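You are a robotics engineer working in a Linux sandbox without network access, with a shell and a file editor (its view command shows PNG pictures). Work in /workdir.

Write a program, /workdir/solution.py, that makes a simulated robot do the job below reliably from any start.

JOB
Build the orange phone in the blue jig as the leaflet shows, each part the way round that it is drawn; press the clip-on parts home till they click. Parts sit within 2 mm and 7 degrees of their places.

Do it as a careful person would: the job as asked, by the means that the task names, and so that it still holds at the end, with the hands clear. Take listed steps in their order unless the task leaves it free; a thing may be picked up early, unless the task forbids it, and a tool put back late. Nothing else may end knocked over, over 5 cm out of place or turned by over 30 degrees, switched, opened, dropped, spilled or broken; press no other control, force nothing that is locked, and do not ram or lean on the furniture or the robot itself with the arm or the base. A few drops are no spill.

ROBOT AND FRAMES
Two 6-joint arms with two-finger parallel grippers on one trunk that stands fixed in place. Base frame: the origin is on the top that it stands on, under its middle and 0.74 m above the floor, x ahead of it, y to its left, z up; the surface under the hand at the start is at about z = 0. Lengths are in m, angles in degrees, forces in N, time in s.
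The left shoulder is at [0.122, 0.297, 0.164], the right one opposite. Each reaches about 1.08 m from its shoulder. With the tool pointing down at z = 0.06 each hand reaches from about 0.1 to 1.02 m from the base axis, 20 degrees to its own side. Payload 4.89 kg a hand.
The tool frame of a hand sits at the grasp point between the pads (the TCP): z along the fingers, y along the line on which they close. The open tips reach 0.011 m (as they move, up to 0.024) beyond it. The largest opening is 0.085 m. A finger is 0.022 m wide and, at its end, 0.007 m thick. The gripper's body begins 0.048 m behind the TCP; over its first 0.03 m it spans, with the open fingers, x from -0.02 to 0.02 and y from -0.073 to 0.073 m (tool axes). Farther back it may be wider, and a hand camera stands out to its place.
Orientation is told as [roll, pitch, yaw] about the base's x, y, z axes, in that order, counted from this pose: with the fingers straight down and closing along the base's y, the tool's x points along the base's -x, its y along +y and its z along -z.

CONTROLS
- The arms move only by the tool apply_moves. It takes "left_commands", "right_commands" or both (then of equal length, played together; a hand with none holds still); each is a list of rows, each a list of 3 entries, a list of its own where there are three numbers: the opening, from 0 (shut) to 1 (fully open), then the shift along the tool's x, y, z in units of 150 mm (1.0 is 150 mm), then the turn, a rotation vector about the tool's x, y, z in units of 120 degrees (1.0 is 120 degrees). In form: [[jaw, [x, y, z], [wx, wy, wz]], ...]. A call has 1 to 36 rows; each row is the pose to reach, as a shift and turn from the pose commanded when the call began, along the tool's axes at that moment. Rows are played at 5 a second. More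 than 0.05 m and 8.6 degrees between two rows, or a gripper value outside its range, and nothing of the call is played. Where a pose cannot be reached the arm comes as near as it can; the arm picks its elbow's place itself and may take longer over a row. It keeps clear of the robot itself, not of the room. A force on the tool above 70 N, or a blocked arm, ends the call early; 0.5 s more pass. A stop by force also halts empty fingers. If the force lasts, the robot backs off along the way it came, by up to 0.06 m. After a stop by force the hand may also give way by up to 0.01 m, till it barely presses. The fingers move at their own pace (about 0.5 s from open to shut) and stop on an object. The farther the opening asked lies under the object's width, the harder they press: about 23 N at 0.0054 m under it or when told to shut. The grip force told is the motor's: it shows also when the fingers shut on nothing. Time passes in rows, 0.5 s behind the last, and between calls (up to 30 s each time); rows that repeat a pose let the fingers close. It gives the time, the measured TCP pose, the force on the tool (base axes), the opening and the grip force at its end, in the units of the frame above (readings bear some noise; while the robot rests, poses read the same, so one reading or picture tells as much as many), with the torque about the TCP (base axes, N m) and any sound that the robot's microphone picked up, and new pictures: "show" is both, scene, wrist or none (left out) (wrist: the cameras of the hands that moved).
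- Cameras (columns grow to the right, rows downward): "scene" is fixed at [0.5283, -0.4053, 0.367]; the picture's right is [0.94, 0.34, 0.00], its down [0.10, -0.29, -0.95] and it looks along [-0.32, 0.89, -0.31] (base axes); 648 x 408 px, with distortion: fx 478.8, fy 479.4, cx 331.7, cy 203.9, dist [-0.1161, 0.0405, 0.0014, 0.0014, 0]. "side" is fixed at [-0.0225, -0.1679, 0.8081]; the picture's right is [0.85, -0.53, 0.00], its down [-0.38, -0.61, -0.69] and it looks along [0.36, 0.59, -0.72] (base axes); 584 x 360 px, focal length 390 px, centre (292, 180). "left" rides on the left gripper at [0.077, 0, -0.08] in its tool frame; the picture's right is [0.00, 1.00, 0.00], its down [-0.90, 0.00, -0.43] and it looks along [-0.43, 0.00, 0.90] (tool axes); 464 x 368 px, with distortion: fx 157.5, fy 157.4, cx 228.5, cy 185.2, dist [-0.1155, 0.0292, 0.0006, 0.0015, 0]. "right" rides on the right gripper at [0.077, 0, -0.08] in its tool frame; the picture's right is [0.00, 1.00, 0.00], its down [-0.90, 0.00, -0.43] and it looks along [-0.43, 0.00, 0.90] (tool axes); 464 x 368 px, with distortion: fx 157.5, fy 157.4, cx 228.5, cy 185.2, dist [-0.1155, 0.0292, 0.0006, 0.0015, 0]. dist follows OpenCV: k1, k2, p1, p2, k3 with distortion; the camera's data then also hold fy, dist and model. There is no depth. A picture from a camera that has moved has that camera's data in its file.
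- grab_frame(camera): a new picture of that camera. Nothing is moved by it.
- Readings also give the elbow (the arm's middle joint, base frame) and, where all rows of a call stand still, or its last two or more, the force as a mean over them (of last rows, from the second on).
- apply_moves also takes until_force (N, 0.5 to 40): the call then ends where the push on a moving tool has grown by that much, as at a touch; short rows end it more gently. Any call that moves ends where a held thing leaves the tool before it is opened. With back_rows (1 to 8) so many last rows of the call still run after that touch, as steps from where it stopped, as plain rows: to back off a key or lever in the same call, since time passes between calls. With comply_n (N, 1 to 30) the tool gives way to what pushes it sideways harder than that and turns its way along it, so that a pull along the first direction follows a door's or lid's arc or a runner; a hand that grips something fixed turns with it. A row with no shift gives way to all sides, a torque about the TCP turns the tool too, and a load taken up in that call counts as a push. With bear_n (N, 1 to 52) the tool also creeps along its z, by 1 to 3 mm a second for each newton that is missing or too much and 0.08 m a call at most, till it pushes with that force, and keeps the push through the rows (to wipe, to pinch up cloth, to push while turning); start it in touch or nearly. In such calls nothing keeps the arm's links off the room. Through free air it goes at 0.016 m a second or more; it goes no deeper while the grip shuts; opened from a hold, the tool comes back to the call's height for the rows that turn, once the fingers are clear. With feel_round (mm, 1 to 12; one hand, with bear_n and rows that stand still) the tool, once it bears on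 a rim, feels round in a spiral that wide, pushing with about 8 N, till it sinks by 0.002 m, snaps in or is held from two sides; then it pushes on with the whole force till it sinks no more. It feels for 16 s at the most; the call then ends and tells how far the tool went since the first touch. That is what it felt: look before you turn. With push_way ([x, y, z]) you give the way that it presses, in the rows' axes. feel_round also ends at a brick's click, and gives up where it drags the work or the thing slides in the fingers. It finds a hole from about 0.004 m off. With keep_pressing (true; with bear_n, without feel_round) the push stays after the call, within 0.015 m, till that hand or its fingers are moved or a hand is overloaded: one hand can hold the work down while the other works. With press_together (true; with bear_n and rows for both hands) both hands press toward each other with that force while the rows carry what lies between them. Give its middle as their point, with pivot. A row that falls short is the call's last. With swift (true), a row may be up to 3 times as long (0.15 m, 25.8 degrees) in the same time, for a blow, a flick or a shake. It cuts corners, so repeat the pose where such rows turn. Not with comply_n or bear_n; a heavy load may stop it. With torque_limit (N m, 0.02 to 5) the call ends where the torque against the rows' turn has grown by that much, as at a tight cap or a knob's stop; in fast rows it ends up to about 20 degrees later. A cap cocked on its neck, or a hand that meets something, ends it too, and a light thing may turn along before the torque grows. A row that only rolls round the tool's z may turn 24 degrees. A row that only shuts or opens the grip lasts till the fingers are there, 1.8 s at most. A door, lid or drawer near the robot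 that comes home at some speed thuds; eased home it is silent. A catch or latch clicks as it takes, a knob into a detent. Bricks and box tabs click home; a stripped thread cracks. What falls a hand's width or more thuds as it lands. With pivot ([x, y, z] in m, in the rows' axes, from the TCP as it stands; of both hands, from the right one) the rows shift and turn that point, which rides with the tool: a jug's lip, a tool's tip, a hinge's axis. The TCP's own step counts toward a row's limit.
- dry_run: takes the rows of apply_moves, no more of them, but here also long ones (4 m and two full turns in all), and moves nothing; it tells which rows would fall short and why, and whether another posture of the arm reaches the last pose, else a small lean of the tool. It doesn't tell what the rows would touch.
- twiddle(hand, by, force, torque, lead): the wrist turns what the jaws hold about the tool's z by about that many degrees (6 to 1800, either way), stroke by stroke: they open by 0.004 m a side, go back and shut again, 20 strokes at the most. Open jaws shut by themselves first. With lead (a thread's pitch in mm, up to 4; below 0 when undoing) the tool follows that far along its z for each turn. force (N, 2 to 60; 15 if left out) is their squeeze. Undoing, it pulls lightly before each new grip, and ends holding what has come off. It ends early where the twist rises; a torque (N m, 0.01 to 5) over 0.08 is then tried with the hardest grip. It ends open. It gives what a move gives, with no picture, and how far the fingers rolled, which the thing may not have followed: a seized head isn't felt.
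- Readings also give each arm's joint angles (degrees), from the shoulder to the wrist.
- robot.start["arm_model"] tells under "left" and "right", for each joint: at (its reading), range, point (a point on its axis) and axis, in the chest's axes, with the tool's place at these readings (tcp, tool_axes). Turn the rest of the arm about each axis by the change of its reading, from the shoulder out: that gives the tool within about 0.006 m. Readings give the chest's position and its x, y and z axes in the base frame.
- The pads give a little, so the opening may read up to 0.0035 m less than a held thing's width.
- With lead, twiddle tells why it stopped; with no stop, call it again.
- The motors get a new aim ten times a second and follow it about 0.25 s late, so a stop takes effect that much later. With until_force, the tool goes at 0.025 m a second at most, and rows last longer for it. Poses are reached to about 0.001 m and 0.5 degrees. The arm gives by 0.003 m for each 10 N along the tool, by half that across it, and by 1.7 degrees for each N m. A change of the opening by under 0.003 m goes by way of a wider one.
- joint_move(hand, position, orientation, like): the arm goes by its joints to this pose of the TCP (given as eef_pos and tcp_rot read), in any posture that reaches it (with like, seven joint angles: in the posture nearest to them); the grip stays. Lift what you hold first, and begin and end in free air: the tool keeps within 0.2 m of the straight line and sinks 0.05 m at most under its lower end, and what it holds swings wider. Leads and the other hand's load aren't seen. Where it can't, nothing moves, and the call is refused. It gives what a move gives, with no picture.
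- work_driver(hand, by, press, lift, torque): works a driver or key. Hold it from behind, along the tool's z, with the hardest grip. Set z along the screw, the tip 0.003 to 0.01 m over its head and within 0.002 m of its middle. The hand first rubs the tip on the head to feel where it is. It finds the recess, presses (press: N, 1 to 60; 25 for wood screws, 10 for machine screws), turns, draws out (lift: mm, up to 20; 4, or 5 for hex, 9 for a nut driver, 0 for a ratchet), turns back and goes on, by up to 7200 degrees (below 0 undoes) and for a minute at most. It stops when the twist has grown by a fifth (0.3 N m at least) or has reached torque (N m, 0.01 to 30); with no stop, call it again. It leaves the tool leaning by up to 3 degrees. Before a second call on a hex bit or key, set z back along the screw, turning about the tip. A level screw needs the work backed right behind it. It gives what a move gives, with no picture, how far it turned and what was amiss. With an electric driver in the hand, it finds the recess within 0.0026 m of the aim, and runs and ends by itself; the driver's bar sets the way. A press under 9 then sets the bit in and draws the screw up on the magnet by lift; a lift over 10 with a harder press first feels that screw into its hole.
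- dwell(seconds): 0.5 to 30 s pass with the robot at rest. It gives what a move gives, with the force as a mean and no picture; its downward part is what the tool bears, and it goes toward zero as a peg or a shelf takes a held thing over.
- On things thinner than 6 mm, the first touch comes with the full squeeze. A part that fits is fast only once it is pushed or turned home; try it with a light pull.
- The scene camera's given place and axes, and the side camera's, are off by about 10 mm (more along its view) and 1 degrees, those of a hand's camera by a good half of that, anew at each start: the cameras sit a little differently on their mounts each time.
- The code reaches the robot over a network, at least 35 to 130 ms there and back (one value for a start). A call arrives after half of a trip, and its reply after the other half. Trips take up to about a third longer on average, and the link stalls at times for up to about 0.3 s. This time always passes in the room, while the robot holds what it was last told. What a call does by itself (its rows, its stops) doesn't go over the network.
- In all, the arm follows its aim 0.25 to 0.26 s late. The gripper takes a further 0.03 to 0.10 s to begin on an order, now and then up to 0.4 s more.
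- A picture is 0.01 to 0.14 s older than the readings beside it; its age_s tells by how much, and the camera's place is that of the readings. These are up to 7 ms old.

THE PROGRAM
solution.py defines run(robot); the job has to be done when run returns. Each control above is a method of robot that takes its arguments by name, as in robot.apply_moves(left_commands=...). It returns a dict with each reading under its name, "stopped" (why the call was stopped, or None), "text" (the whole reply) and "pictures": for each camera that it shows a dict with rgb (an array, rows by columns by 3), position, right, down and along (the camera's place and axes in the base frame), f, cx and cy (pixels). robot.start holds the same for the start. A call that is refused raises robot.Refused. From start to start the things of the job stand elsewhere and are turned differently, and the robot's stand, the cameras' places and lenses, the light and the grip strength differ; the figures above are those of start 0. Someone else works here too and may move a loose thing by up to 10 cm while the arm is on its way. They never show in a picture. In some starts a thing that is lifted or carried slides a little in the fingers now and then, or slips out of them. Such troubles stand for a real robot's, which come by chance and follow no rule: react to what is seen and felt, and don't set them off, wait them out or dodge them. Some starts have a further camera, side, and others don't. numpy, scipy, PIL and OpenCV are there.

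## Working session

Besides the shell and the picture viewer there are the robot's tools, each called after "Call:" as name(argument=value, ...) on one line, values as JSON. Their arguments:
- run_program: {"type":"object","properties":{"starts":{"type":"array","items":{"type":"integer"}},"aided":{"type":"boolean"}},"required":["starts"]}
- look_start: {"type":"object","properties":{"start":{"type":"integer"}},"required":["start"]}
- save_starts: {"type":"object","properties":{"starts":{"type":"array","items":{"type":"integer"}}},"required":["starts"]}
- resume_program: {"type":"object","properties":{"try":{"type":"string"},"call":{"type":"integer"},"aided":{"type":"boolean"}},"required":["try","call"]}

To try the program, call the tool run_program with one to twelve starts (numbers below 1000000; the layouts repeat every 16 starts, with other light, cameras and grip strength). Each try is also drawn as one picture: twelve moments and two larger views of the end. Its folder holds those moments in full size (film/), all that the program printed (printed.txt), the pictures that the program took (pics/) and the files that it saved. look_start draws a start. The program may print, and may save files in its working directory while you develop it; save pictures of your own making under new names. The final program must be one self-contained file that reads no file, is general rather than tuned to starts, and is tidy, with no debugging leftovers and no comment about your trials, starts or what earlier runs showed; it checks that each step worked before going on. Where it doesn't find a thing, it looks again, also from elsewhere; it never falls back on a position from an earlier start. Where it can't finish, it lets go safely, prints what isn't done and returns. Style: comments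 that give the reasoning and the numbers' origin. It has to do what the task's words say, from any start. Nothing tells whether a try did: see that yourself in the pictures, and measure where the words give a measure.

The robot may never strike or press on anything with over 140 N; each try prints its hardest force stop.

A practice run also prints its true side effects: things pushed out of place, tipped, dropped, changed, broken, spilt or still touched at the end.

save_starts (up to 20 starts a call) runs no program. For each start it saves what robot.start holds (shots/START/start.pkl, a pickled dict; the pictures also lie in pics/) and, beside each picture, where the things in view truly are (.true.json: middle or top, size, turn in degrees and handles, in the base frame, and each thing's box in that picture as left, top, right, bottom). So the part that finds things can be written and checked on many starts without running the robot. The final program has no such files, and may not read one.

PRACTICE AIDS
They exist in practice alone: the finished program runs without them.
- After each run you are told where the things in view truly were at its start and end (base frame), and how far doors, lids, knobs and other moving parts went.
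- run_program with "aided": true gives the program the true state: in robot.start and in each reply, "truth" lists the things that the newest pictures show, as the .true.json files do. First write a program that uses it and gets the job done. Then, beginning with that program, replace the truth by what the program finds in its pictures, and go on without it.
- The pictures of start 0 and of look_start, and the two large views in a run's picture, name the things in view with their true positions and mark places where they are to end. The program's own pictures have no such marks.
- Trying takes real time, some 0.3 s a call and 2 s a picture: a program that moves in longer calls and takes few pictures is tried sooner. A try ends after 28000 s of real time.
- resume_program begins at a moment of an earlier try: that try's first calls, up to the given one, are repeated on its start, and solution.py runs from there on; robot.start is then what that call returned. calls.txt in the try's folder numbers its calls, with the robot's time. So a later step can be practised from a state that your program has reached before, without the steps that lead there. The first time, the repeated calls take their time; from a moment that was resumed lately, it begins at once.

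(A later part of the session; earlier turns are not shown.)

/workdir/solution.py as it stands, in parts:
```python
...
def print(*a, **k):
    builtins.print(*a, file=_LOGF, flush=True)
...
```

```bash
cd /workdir && cat src/70_find.py
```

```text
# ----------------------------------------------------------------------------------------------
# Finding the jig and the parts
# ----------------------------------------------------------------------------------------------
CLOSE = 0.135                   # the nearest view that keeps the fingertips 0.04 m over the bench
DOUBTFUL, SURE = 0.3, 0.62      # a look-alike explains up to half of a close view, the right part more
TRAY_TOP, PEDESTAL_TOP = 5.8 * MM, 12.8 * MM        # over the bench, by touch


class Sighting:
    """A part as views show it. stance is the part itself if it lies face up, else one of its tumbled."""

    def __init__(self, stance, pose, compared=(), view=None):
        self.stance, self.pose, self.compared, self.view = stance, pose, compared, view

    @cached_property
    def agreed(self):
        return np.mean([c.explained for c in self.compared] or [1.0])

    @cached_property
    def merit(self):
        return (self.agreed + np.mean([c.likeness for c in self.compared])) / 2

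    @property
    def lead(self):
        """Where to look for it again: its point and its yaw, as a search gives them."""
        return np.array([*self.pose.p[:2], SEARCH_LEVEL]), self.pose.yaw


def measure(views, stance, point, yaw, levels):
    """The sighting of a part that the first view shows at this point with about this yaw.

    Pictures tell a small part's height only to a few mm, so it is put on one of the levels (height,
    head start) that it can lie on, unless it clearly fits better askew or higher up.
    """
    shape, eye = stance.shape, views[0].camera.p
    turn, softs = "Z" * bool(stance.symmetry), SOFTS if stance.long else SOFTS[1:]
    tries = []
    for foot, head_start in levels:
        top = eye + (point - eye) * (eye[2] - foot - shape.level) / (eye[2] - point[2])
        for flip in (0, 180) if stance.symmetry == 360 else (0,):
            seen = Sighting(stance, *fit(views, shape, Frame(top - shape.level * UP, turn_z(yaw + flip)), "xy" + turn, softs))
            tries.append((seen.merit + head_start, seen))
    _, seen = max(tries, key=lambda entry: entry[0])
    level = seen.pose
    loose = Sighting(stance, *fit(views, shape, level, "xyz" + turn, softs))
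    if loose.merit > seen.merit + 0.08 and loose.pose.p[2] > level.p[2] + 1.5 * MM:
        seen = loose
    # A long part may lie with one end or side on the edge of a tray, on the jig or on another part.
    for index, (x, y) in enumerate([(0, 0), (12, 0), (-12, 0), (0, 10), (0, -10)] * stance.long):
        if not index or DOUBTFUL / 2 < seen.agreed < SURE:
            guess = level @ Frame([0, 0, 0.004 * bool(index)], turn_by([x, y, 0]))
            loose = Sighting(stance, *fit(views, shape, guess, "xyzXYZ", softs))
            if loose.merit > seen.merit + 0.03 and (loose.pose.tilt > 1.5 or loose.pose.p[2] > level.p[2] + 1.5 * MM):
                seen = loose
    return seen


def lacks_marks(view, seen):
    """Whether a view lacks the lenses or the vent holes by which this part's face differs from its back."""
    def patches(mark, size, step):
        return np.array([view.plan(seen.pose @ Frame(top.mean(0)), (size, size), step)[0]
                         for top, _, colour in seen.stance.shape.solids if colour == mark])

    if "lens" in seen.stance.shape.colours:     # its blue tint is 0.15 or more, that of black about 0
        return np.percentile(tint(patches("lens", 7, MM))[..., 1], 80, axis=(1, 2)).max() < 0.07
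    if "vent" in seen.stance.shape.colours:     # even blurred, it is 1.5 % darker than the metal 1.25 mm round it
        shades = np.log([blur(patch.mean(-1), 1.0) + 10 for patch in patches("vent", 15, 0.25 * MM)])
        round_it = np.min([shades[:, i:i + 5, j:j + 5] for i, j in ((0, 5), (10, 5), (5, 0), (5, 10))], 0)
        return (round_it - shades[:, 5:10, 5:10]).mean(0).max() < 0.012
    return False


def covers(shape, centre, yaw, point, margin=3 * MM):
    """Whether the point lies on a shape with this centre and yaw, or within the margin round it."""
    return bool(np.all(np.abs((point - centre) @ turn_z(yaw))[:2] < np.abs(shape.points[:, :2]).max(0) + margin))


def taken_up(view, patch, size, step, on_bench):
    """The share of a patch of ground that is seen to bear something or, if it is to be bench, to be a tray."""
    image, valid = view.plan(patch, size, step)
    strange = strangeness((image @ COLOUR_AXES).transpose(2, 0, 1)) > 35 ** 2
    return np.mean(valid & (strange | on_bench & (tint(image)[..., 0] > -0.17)))


def jig_marks(view, jig):
    """How clearly the red arrow and the white lettering lie where they do on a jig with this pose.

    Either may have a part on it. The camera may still sit 0.01 m off, hence the wide windows.
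    """
    image, _ = view.plan(jig.shifted(JIG.level * UP), (200, 128), MM)
    arrow = np.percentile(tint(image[:24, 52:76])[..., 0], 95)
    across = np.log(image[55:145, :32, 0] + 4).mean(0)
    lettering = np.max(across[6:-6] - np.maximum(across[:-12], across[12:]))
    return max(arrow, 0) + max(lettering, 0)


class Finder:
    """Knows the bench from the hand cameras' pictures."""

    def __init__(self, rig):
        self.rig = rig
        self.overview = [hand.take_in(rig.reply["pictures"][side]) for side, hand in rig.hands.items()]
        self.side_wall, self.back_wall, self.leaflet = survey_room(rig.room, self.overview, 0.018)
        self.jig, self.leads, self.known = None, {}, {}
        self.built, self.wanted, self.relief = [], list(PARTS), Relief([])
        self.upset = False      # whether anything has fallen, so that parts may lie any way up
        self.astray = False     # whether the next part lies where it fell, or where it did not go in
        self.record = None      # a view of the whole jig from before that part was fetched

    def tick_off(self, hand):
        """This hand has put the next part in the phone."""
        self.built.append(self.wanted.pop(0))
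        self.relief, self.astray = Relief(self.built), False
        self.record = self.rig.look_at(self.jig.p, 0.2, hands=[hand]) or self.record
        self.rig.highest = max(self.rig.highest, JIG_PAD * MM + self.built[-1].place.p[2] + self.built[-1].shape.height)

    def survey(self, spacing=0.19, shift=0.0):
        """Views of the whole bench, from the side wall to 1.1 m from it; beyond that lies another job."""
        columns = self.side_wall - np.arange(0.13 + shift, 1.1, spacing)
        rows = np.arange(0.15 + shift / 2, self.back_wall - 0.05, spacing)
        views = []
        for point in [np.array([x, y, 0]) for i, y in enumerate(columns) for x in rows[::(-1) ** i]]:
            x, y, _ = self.leaflet.inverse()(point)
            if x < 0 or abs(y) > 0.21:
                views.append(self.rig.look_at(point, 1.25 * spacing))
        return [view for view in views if view]

    def hits(self, views, shape, symmetry):
        """Where the views show something like the shape, the likeliest first: (score, point, yaw)."""
        found = []
        for view in views:
            for score, point, yaw in search(view, shape, symmetry, 4):
                # Slanted views show the sides too, which the search does not draw.
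                score -= 0.15 * (np.linalg.norm((point - view.camera.p)[:2]) / view.camera.p[2]) ** 2
                if score > 0.1 and self.side_wall - point[1] < 1.15 and not self.rig.room.hides(view.camera.p, point):
                    found.append((score, point, yaw))
        found.sort(key=lambda hit: -hit[0])
        return [hit for i, hit in enumerate(found) if all(np.linalg.norm(hit[1] - other[1]) > 0.02 for other in found[:i])]

    def sort_out(self, views):
        """For each part still wanted, the places to look for it. A place goes first to the part most like it;
        large parts have a head start, since a mark on one can look like a small part."""
        stances = [(stance, self.wanted[0]) for stance in self.stances(self.wanted[0])]
        stances += [(part, part) for part in self.wanted[1:]]
        hits = [(hit, part) for stance, part in stances for hit in self.hits(views, stance.shape, stance.symmetry)
                if not covers(FRAME, self.jig.p, self.jig.yaw, hit[1])]
        taken, leads = {}, {part: [] for part in self.wanted}
        for (score, point, yaw), part in sorted(hits, key=lambda entry: -entry[0][0] - 6 * entry[1].shape.reach):
            if part not in taken and not any(covers(other.shape, *place, point) for other, place in taken.items()):
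                taken[part] = (point, yaw)
                leads[part].insert(0, (point, yaw))
            elif score > 0.18:
                leads[part].append((point, yaw))
        return leads

    def start(self):
        """Finds the jig, then each hand measures the bench's height, its camera's mount and the jig's place."""
        for shift in (0.0, 0.09):
            self.overview += self.survey(shift=shift)
            for _, point, _ in self.hits(self.overview, JIG, 360)[:2]:
                if self.jig_near(point):
                    for hand in self.rig.hands.values():
                        self.touch_pad(hand)
                        self.calibrate(hand)
                    self.side_wall, self.back_wall, self.leaflet = survey_room(self.rig.room, self.overview, 0.01)
                    self.leads = self.sort_out(self.overview[2:])
                    return
        raise Trouble("the jig is not to be seen")

    def jig_near(self, point):
        """Whether a closer view shows the jig near this point, and which way round it lies."""
        view = self.rig.look_at(point, 0.2)
        for score, point, yaw in self.hits([view], JIG, 360)[:1] if view else []:
            ends = [Frame([*point[:2], 0], turn_z(yaw + turn)) for turn in (0, 180)]
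            marks = [jig_marks(view, end) for end in ends]
            print(f"  jig {score:.2f} ends", np.round(marks, 2))  #D
            if score > 0.35 and abs(marks[0] - marks[1]) > 0.3:
                self.jig = ends[int(np.argmax(marks))]
        return self.jig is not None

    def touch_pad(self, hand):
        """The bench's height as this arm reads it, by a light touch on the jig's pad."""
        hand.jaw = 0.0
        tools = [self.jig @ nip_frame([x, 0, JIG_PAD * MM + 0.008], closing, 0, 0.0)
                 for x in (0, 0.04, -0.04) for closing in (0, 90, 180, 270)]
        tools = [tool for tool, gap in zip(tools, hand.room_for(tools)) if gap > MARGIN]
        for tool in sorted(tools, key=lambda tool: abs(wrap(tool.yaw - hand.tool.yaw)))[:3]:
            try:
                hand.travel(tool.shifted(0.02 * UP))
                hand.look()
                hand.go(tool)
            except Trouble as trouble:
                print(f"  touching elsewhere: {trouble}")
                continue
            hand.bear(2, 20)
            hand.bear(3, 4)
            bench = hand.tool.p[2] - fingertip(0) - JIG_PAD * MM
            print(f"  {hand.side} touch {bench / MM:.2f} {hand.force}")  #D
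            hand.rise(0.02)
            if abs(bench) < 3 * MM:     # the robot stands on the bench, so anything else was not the pad
                hand.bench = bench
                return

    def calibrate(self, hand):
        """Turning the hand between views of the jig tells the camera's offset from the jig's."""
        views = []
        for distances in ((0.15, 0.19), (0.21, 0.17)):
            for index, roll in enumerate((-150, -90, -30, 30, 90, 150)):
                yaw = SIDE[hand.side] * (posture(hand.side, [tool_frame(self.jig.p, 0)])[2][0] + roll)
                point = self.jig([(-0.04, 0.04, 0)[index % 3], 0, 0.01])
                view = self.rig.look_at(point, distances[index % 2], yaw=yaw, hands=[hand])
                views += [view] if view else []
            if len(views) >= 3:
                pose, explained = calibrate(views, JIG, Frame([*self.jig.p[:2], hand.bench], self.jig.R))
                print(f"  {hand.side} mount", (hand.mount.error.p / MM).round(2), turn_of(hand.mount.error.R).round(2), (pose.p / MM).round(2), round(pose.yaw, 2), np.round(explained, 2))  #D
                if np.median(explained) > 0.4:      # a good fit explains about 0.6
                    self.jig, self.record = pose, views[-1]
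                    hand.phone, hand.mount.known = pose.shifted(JIG_PAD * MM * UP), True
                    return
                hand.mount.error = Frame()
        print(f"  the {hand.side} hand gets no good views of the jig, and is left out")

    def stances(self, part):
        return [part] + part.tumbled * self.upset

    def whereabouts(self, part, last_seen):
        """Places to look for a part, ever more widely: (point, yaw). Places known to hold another are left out."""
        def open_leads(leads):
            others = [other for other in self.wanted if other is not part]
            return (lead for lead in leads if not any(
                covers(other.shape, *self.known[other], lead[0]) for other in others if other in self.known))

        leads = [last_seen] if last_seen else []
        leads += open_leads(([self.known[part]] if part in self.known else []) + self.leads[part][:4])
        if self.astray and last_seen and self.on_jig(last_seen[0], 0.04):
            yield from self.newcomers(part)
        if not last_seen or part.long or not covers(FRAME, self.jig.p, self.jig.yaw, last_seen[0]):
            yield from open_leads(leads[:1 if last_seen else 2])
        if leads:
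            # It may have been moved by 0.1 m. The fingers hide one side, so the hand turns and looks again.
            views = [self.rig.look_at(leads[0][0], 0.21)]
            if views[0]:
                hand = self.rig.hands[views[0].side]
                views.append(self.rig.look_at(leads[0][0], 0.21, yaw=views[0].tool.yaw, hands=[hand]))
            yield from open_leads(self.sort_out([view for view in views if view])[part][:2])
        yield from open_leads(leads[1 if last_seen else 2:])
        for spacing, shift in ((0.19, 0.09), (0.14, 0.0)):
            self.overview = self.survey(spacing, shift)
            self.leads = self.sort_out(self.overview)
            yield from open_leads(self.leads[part][:4])

    def newcomers(self, part):
        """Leads to what has fallen on the jig. Among the phone's own parts a search would go wrong, but a
        second picture from the place of the record shows what is new."""
        hand, size = self.rig.hands[self.record.side], np.array([211, 125])
        hand.jaw, patch = min(self.record.opening, FULL_OPENING), hand.phone.shifted(0.008 * UP)
        try:
            hand.travel(self.record.tool)
        except Trouble as trouble:
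            print(f"  {trouble}")
            return
        (before, shown), (after, shows) = [view.plan(patch, size, MM) for view in (self.record, hand.look())]
        before, after = [blur(np.log(image + 20), 1.0) @ COLOUR_AXES for image in (before, after)]
        valid, near = (shown & shows)[..., None], np.ones((5, 5), np.uint8)
        after -= blur((after - before) * valid, 15 + part.shape.reach / MM)      # the light may have changed
        # The two pictures differ in sharpness and by a shift, so what the record shows within 2 mm is not new.
        change = np.linalg.norm((after - np.clip(after, cv2.erode(before, near), cv2.dilate(before, near))) * valid, axis=-1)
        change = blur(np.minimum(change, 0.4), 0.4 * part.shape.reach / MM)
        for _ in range(2):      # the place that it was taken from may have changed too
            row, column = np.unravel_index(change.argmax(), size)
            print(f"  change {change.max():.2f} median {np.median(change):.2f} at {(patch([*([row, column] - size // 2) * MM, 0]) / MM).round()}")  #D
            if change.max() > 0.09:      # shadows and glints stay under this
                yield patch([*([row, column] - size // 2) * MM, 0]), 0.0
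            cv2.circle(change, (int(column), int(row)), int(1.2 * part.shape.reach / MM) + 4, 0, -1)

    def on_jig(self, point, margin=0.0):
        return covers(JIG, self.jig.p, self.jig.yaw, point, margin)

    def at_level(self, point):
        """The point, at about the height of the face of a part that lies there."""
        if not self.on_jig(point):
            return np.array([*point[:2], SEARCH_LEVEL])
        ground = np.median(self.relief.under(self.jig.inverse()(point), 0.008))
        return np.array([*point[:2], self.jig.p[2] + JIG_PAD * MM + ground + 0.005])

    def levels(self, hand, stance, point):
        """The heights at which a part's foot can be at this point, each with its head start in the choice."""
        if self.on_jig(point):
            heights = self.relief.under(hand.phone.inverse()(point), 0.6 * stance.shape.reach)
            heights = {*np.round(np.percentile(heights, (25, 60, 90), method="nearest"), 3)}
            return [(hand.phone.p[2] + height, 0) for height in heights]
        # Taken too high, a part is only missed; taken too low, the pads hold its pedestal and lift the tray.
        return [(hand.bench, 0), (hand.bench + TRAY_TOP, 0), (hand.bench + PEDESTAL_TOP - stance.shape.sag, 0.05)]

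    def match(self, hand, views, stance, point, within):
        """The sightings of a part with this stance, if two close views show something like it near the point."""
        found, scores = [], []
        for pair in (views, views[::-1]):
            for score, place, yaw in search(pair[0], stance.shape, stance.symmetry, 1, point, within, self.on_jig(point)):
                scores.append(score)
                # The sheen on a large part, or things under its ends, spoil the score but not the fit.
                if score > (0.03 if stance.long else 0.22) and all(seen.agreed < SURE for seen in found):
                    if not self.rig.room.hides(pair[0].camera.p, place):
                        found.append(measure(pair, stance, place, yaw, self.levels(hand, stance, place)))
        # The battery's lettering round a plain part spoils the fit, but not the search, which goes more by hue.
        for seen in found if self.on_jig(point) and len(scores) == 2 and min(scores) > 0.5 else []:
            seen.agreed, seen.merit = max(seen.agreed, DOUBTFUL + 0.01), max(seen.merit, 0.5)
        return sorted((seen for seen in found if min(seen.agreed, seen.merit) > DOUBTFUL), key=lambda seen: -seen.agreed)[:1]

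    def stands(self, hand, seen):
        """Whether the part is seen on a pedestal."""
        return abs(seen.pose.p[2] - hand.bench - PEDESTAL_TOP + seen.stance.shape.sag) < 0.2 * MM

    def recognise(self, hand, views, part, point):
        """The sighting of the part in two close views of this point, or None."""
        # What slips from the fingers lands up to 0.035 m from them.
        within = 0.004 + 0.5 * part.shape.reach if self.on_jig(point) else 0.045 if self.astray else 0.025
        found = self.match(hand, views, part, point, within)
        if not any(self.stands(hand, seen) and seen.agreed > 0.45 * self.astray for seen in found):
            for stance in self.stances(part)[1:]:
                found += [seen for seen in self.match(hand, views, stance, point, within) if seen.merit > 0.45]
        print(f"  {hand.side} seen", *[f"[{self.stances(part).index(s.stance)}: {(s.pose.p / MM).round(1)} {s.pose.yaw:.0f} tilt {s.pose.tilt:.1f} {s.agreed:.2f} {s.merit:.2f}]" for s in found])  #D
        # A face with faint marks looks like a back; most things land face up.
        face_up = [seen for seen in found if seen.stance is part]
        head_start, rivals = -0.07 if all(lacks_marks(view, seen) for seen in face_up for view in views) else 0.03, []
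        for seen in sorted(found, key=lambda seen: -seen.merit - head_start * (seen in face_up)):
            built = not part.long and any(np.linalg.norm(hand.phone(other.place.p) - seen.pose.p) < 3 * MM
                                          for other in self.built)
            rivals += [] if self.on_jig(seen.pose.p) else self.rivals(hand, views, part, seen)
            if not built and not any(covers(other.shape, *self.known[other], seen.pose.p) for other in rivals):
                seen.view = views[0]
                return seen
        return None

    def rivals(self, hand, views, part, seen):
        """The other part, if any, that explains a sighting better: a look-alike, or a larger one with such a mark."""
        for other in self.wanted:
            larger = other.long and not part.long and not self.stands(hand, seen)
            if other is not part and (larger or seen.agreed < SURE or seen.stance is not part):
                for rival in self.match(hand, views, other, self.at_level(seen.pose.p), max(0.025, other.shape.reach)):
                    better = rival.agreed > min(seen.agreed, 0.5 if larger else 1)
                    if better and covers(other.shape, *rival.lead, seen.pose.p):
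                        print(f"  that is the {other.name} {rival.agreed:.2f} {rival.merit:.2f}")  #D
                        self.known[other] = rival.lead
                        return [other]
        return []

    def inspect(self, hand, part, point):
        """Looks for the part near this point, from above and from the side."""
        distance, point = CLOSE + 0.4 * part.shape.reach, self.at_level(point)
        above = self.rig.look_at(point, distance, hands=[hand])
        if not above:
            raise Trouble(f"the {hand.side} hand gets no view of {point.round(3)}")
        # A second view from 30 degrees to the side gives the height, and is free of the metals' glare.
        ray = unit(above.camera.p - point)
        aside = above.tool.R[:, 1] * (-1 if ray @ above.tool.R[:, 1] > 0 else 1)
        views = [above, self.rig.look_at(point, distance, unit(ray + 0.58 * aside), hands=[hand]) or above]
        return self.recognise(hand, views, part, point)

    def bare_spots(self, hand, radius):
        """Places with nothing but bench within this radius, as a fresh view confirms; near the jig first."""
        step, size, middle = 0.005, (121, 161), Frame([0.4, self.jig.p[1], hand.bench])
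        green, seen = bench_maps(self.overview, middle, size, step)
        room = step * cv2.distanceTransform(np.pad(green > 0.7 * seen, 1).astype(np.uint8), cv2.DIST_L2, 3)[1:-1, 1:-1]
        spots = [middle([*(cell - np.array(size) // 2) * step, 0]) for cell in np.argwhere(room > radius)]
        # An upright tool has the most freedom from 0.33 m off both shoulders on.
        spots.sort(key=lambda spot: np.linalg.norm(spot - self.jig.p) + 5 * sum(
            max(0, 0.33 - np.linalg.norm(spot[:2] - SHOULDER[:2] * [1, side])) for side in BOTH))
        for _ in range(4):
            view = spots and self.rig.look_at(spots[0], CLOSE + radius, hands=[hand])
            if view:
                if hand.load:
                    view.hide([ball[:3] + ball[3] * np.array(way) for ball in hand.load for way in product(BOTH, repeat=3)])
                if taken_up(view, Frame(spots[0]), (25, 25), radius / 15, True) < 0.03:
                    yield spots[0]
            spots = [spot for spot in spots if np.linalg.norm(spot - spots[0]) > 0.06]
```

```bash
cd /workdir && cp v/src_ctx14/70_find.py src/70_find.py && ./build.sh final && python3 v/unused.py; python3 -c "
import solution; print('ok', solution.run)"; wc -l solution.py; grep -n '#D\|open(\|pickle\|truth' solution.py | head; cp solution.py v/solution_053.py; rm -rf v/src_ctx16; cp -r src v/src_ctx16
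```

```text
once: ['__matmul__', 'numpy', '__call__']
attrs never read: set()
long: []
2287
[]
ok <function run at 0x7f6852f58b80>
2287 solution.py
```

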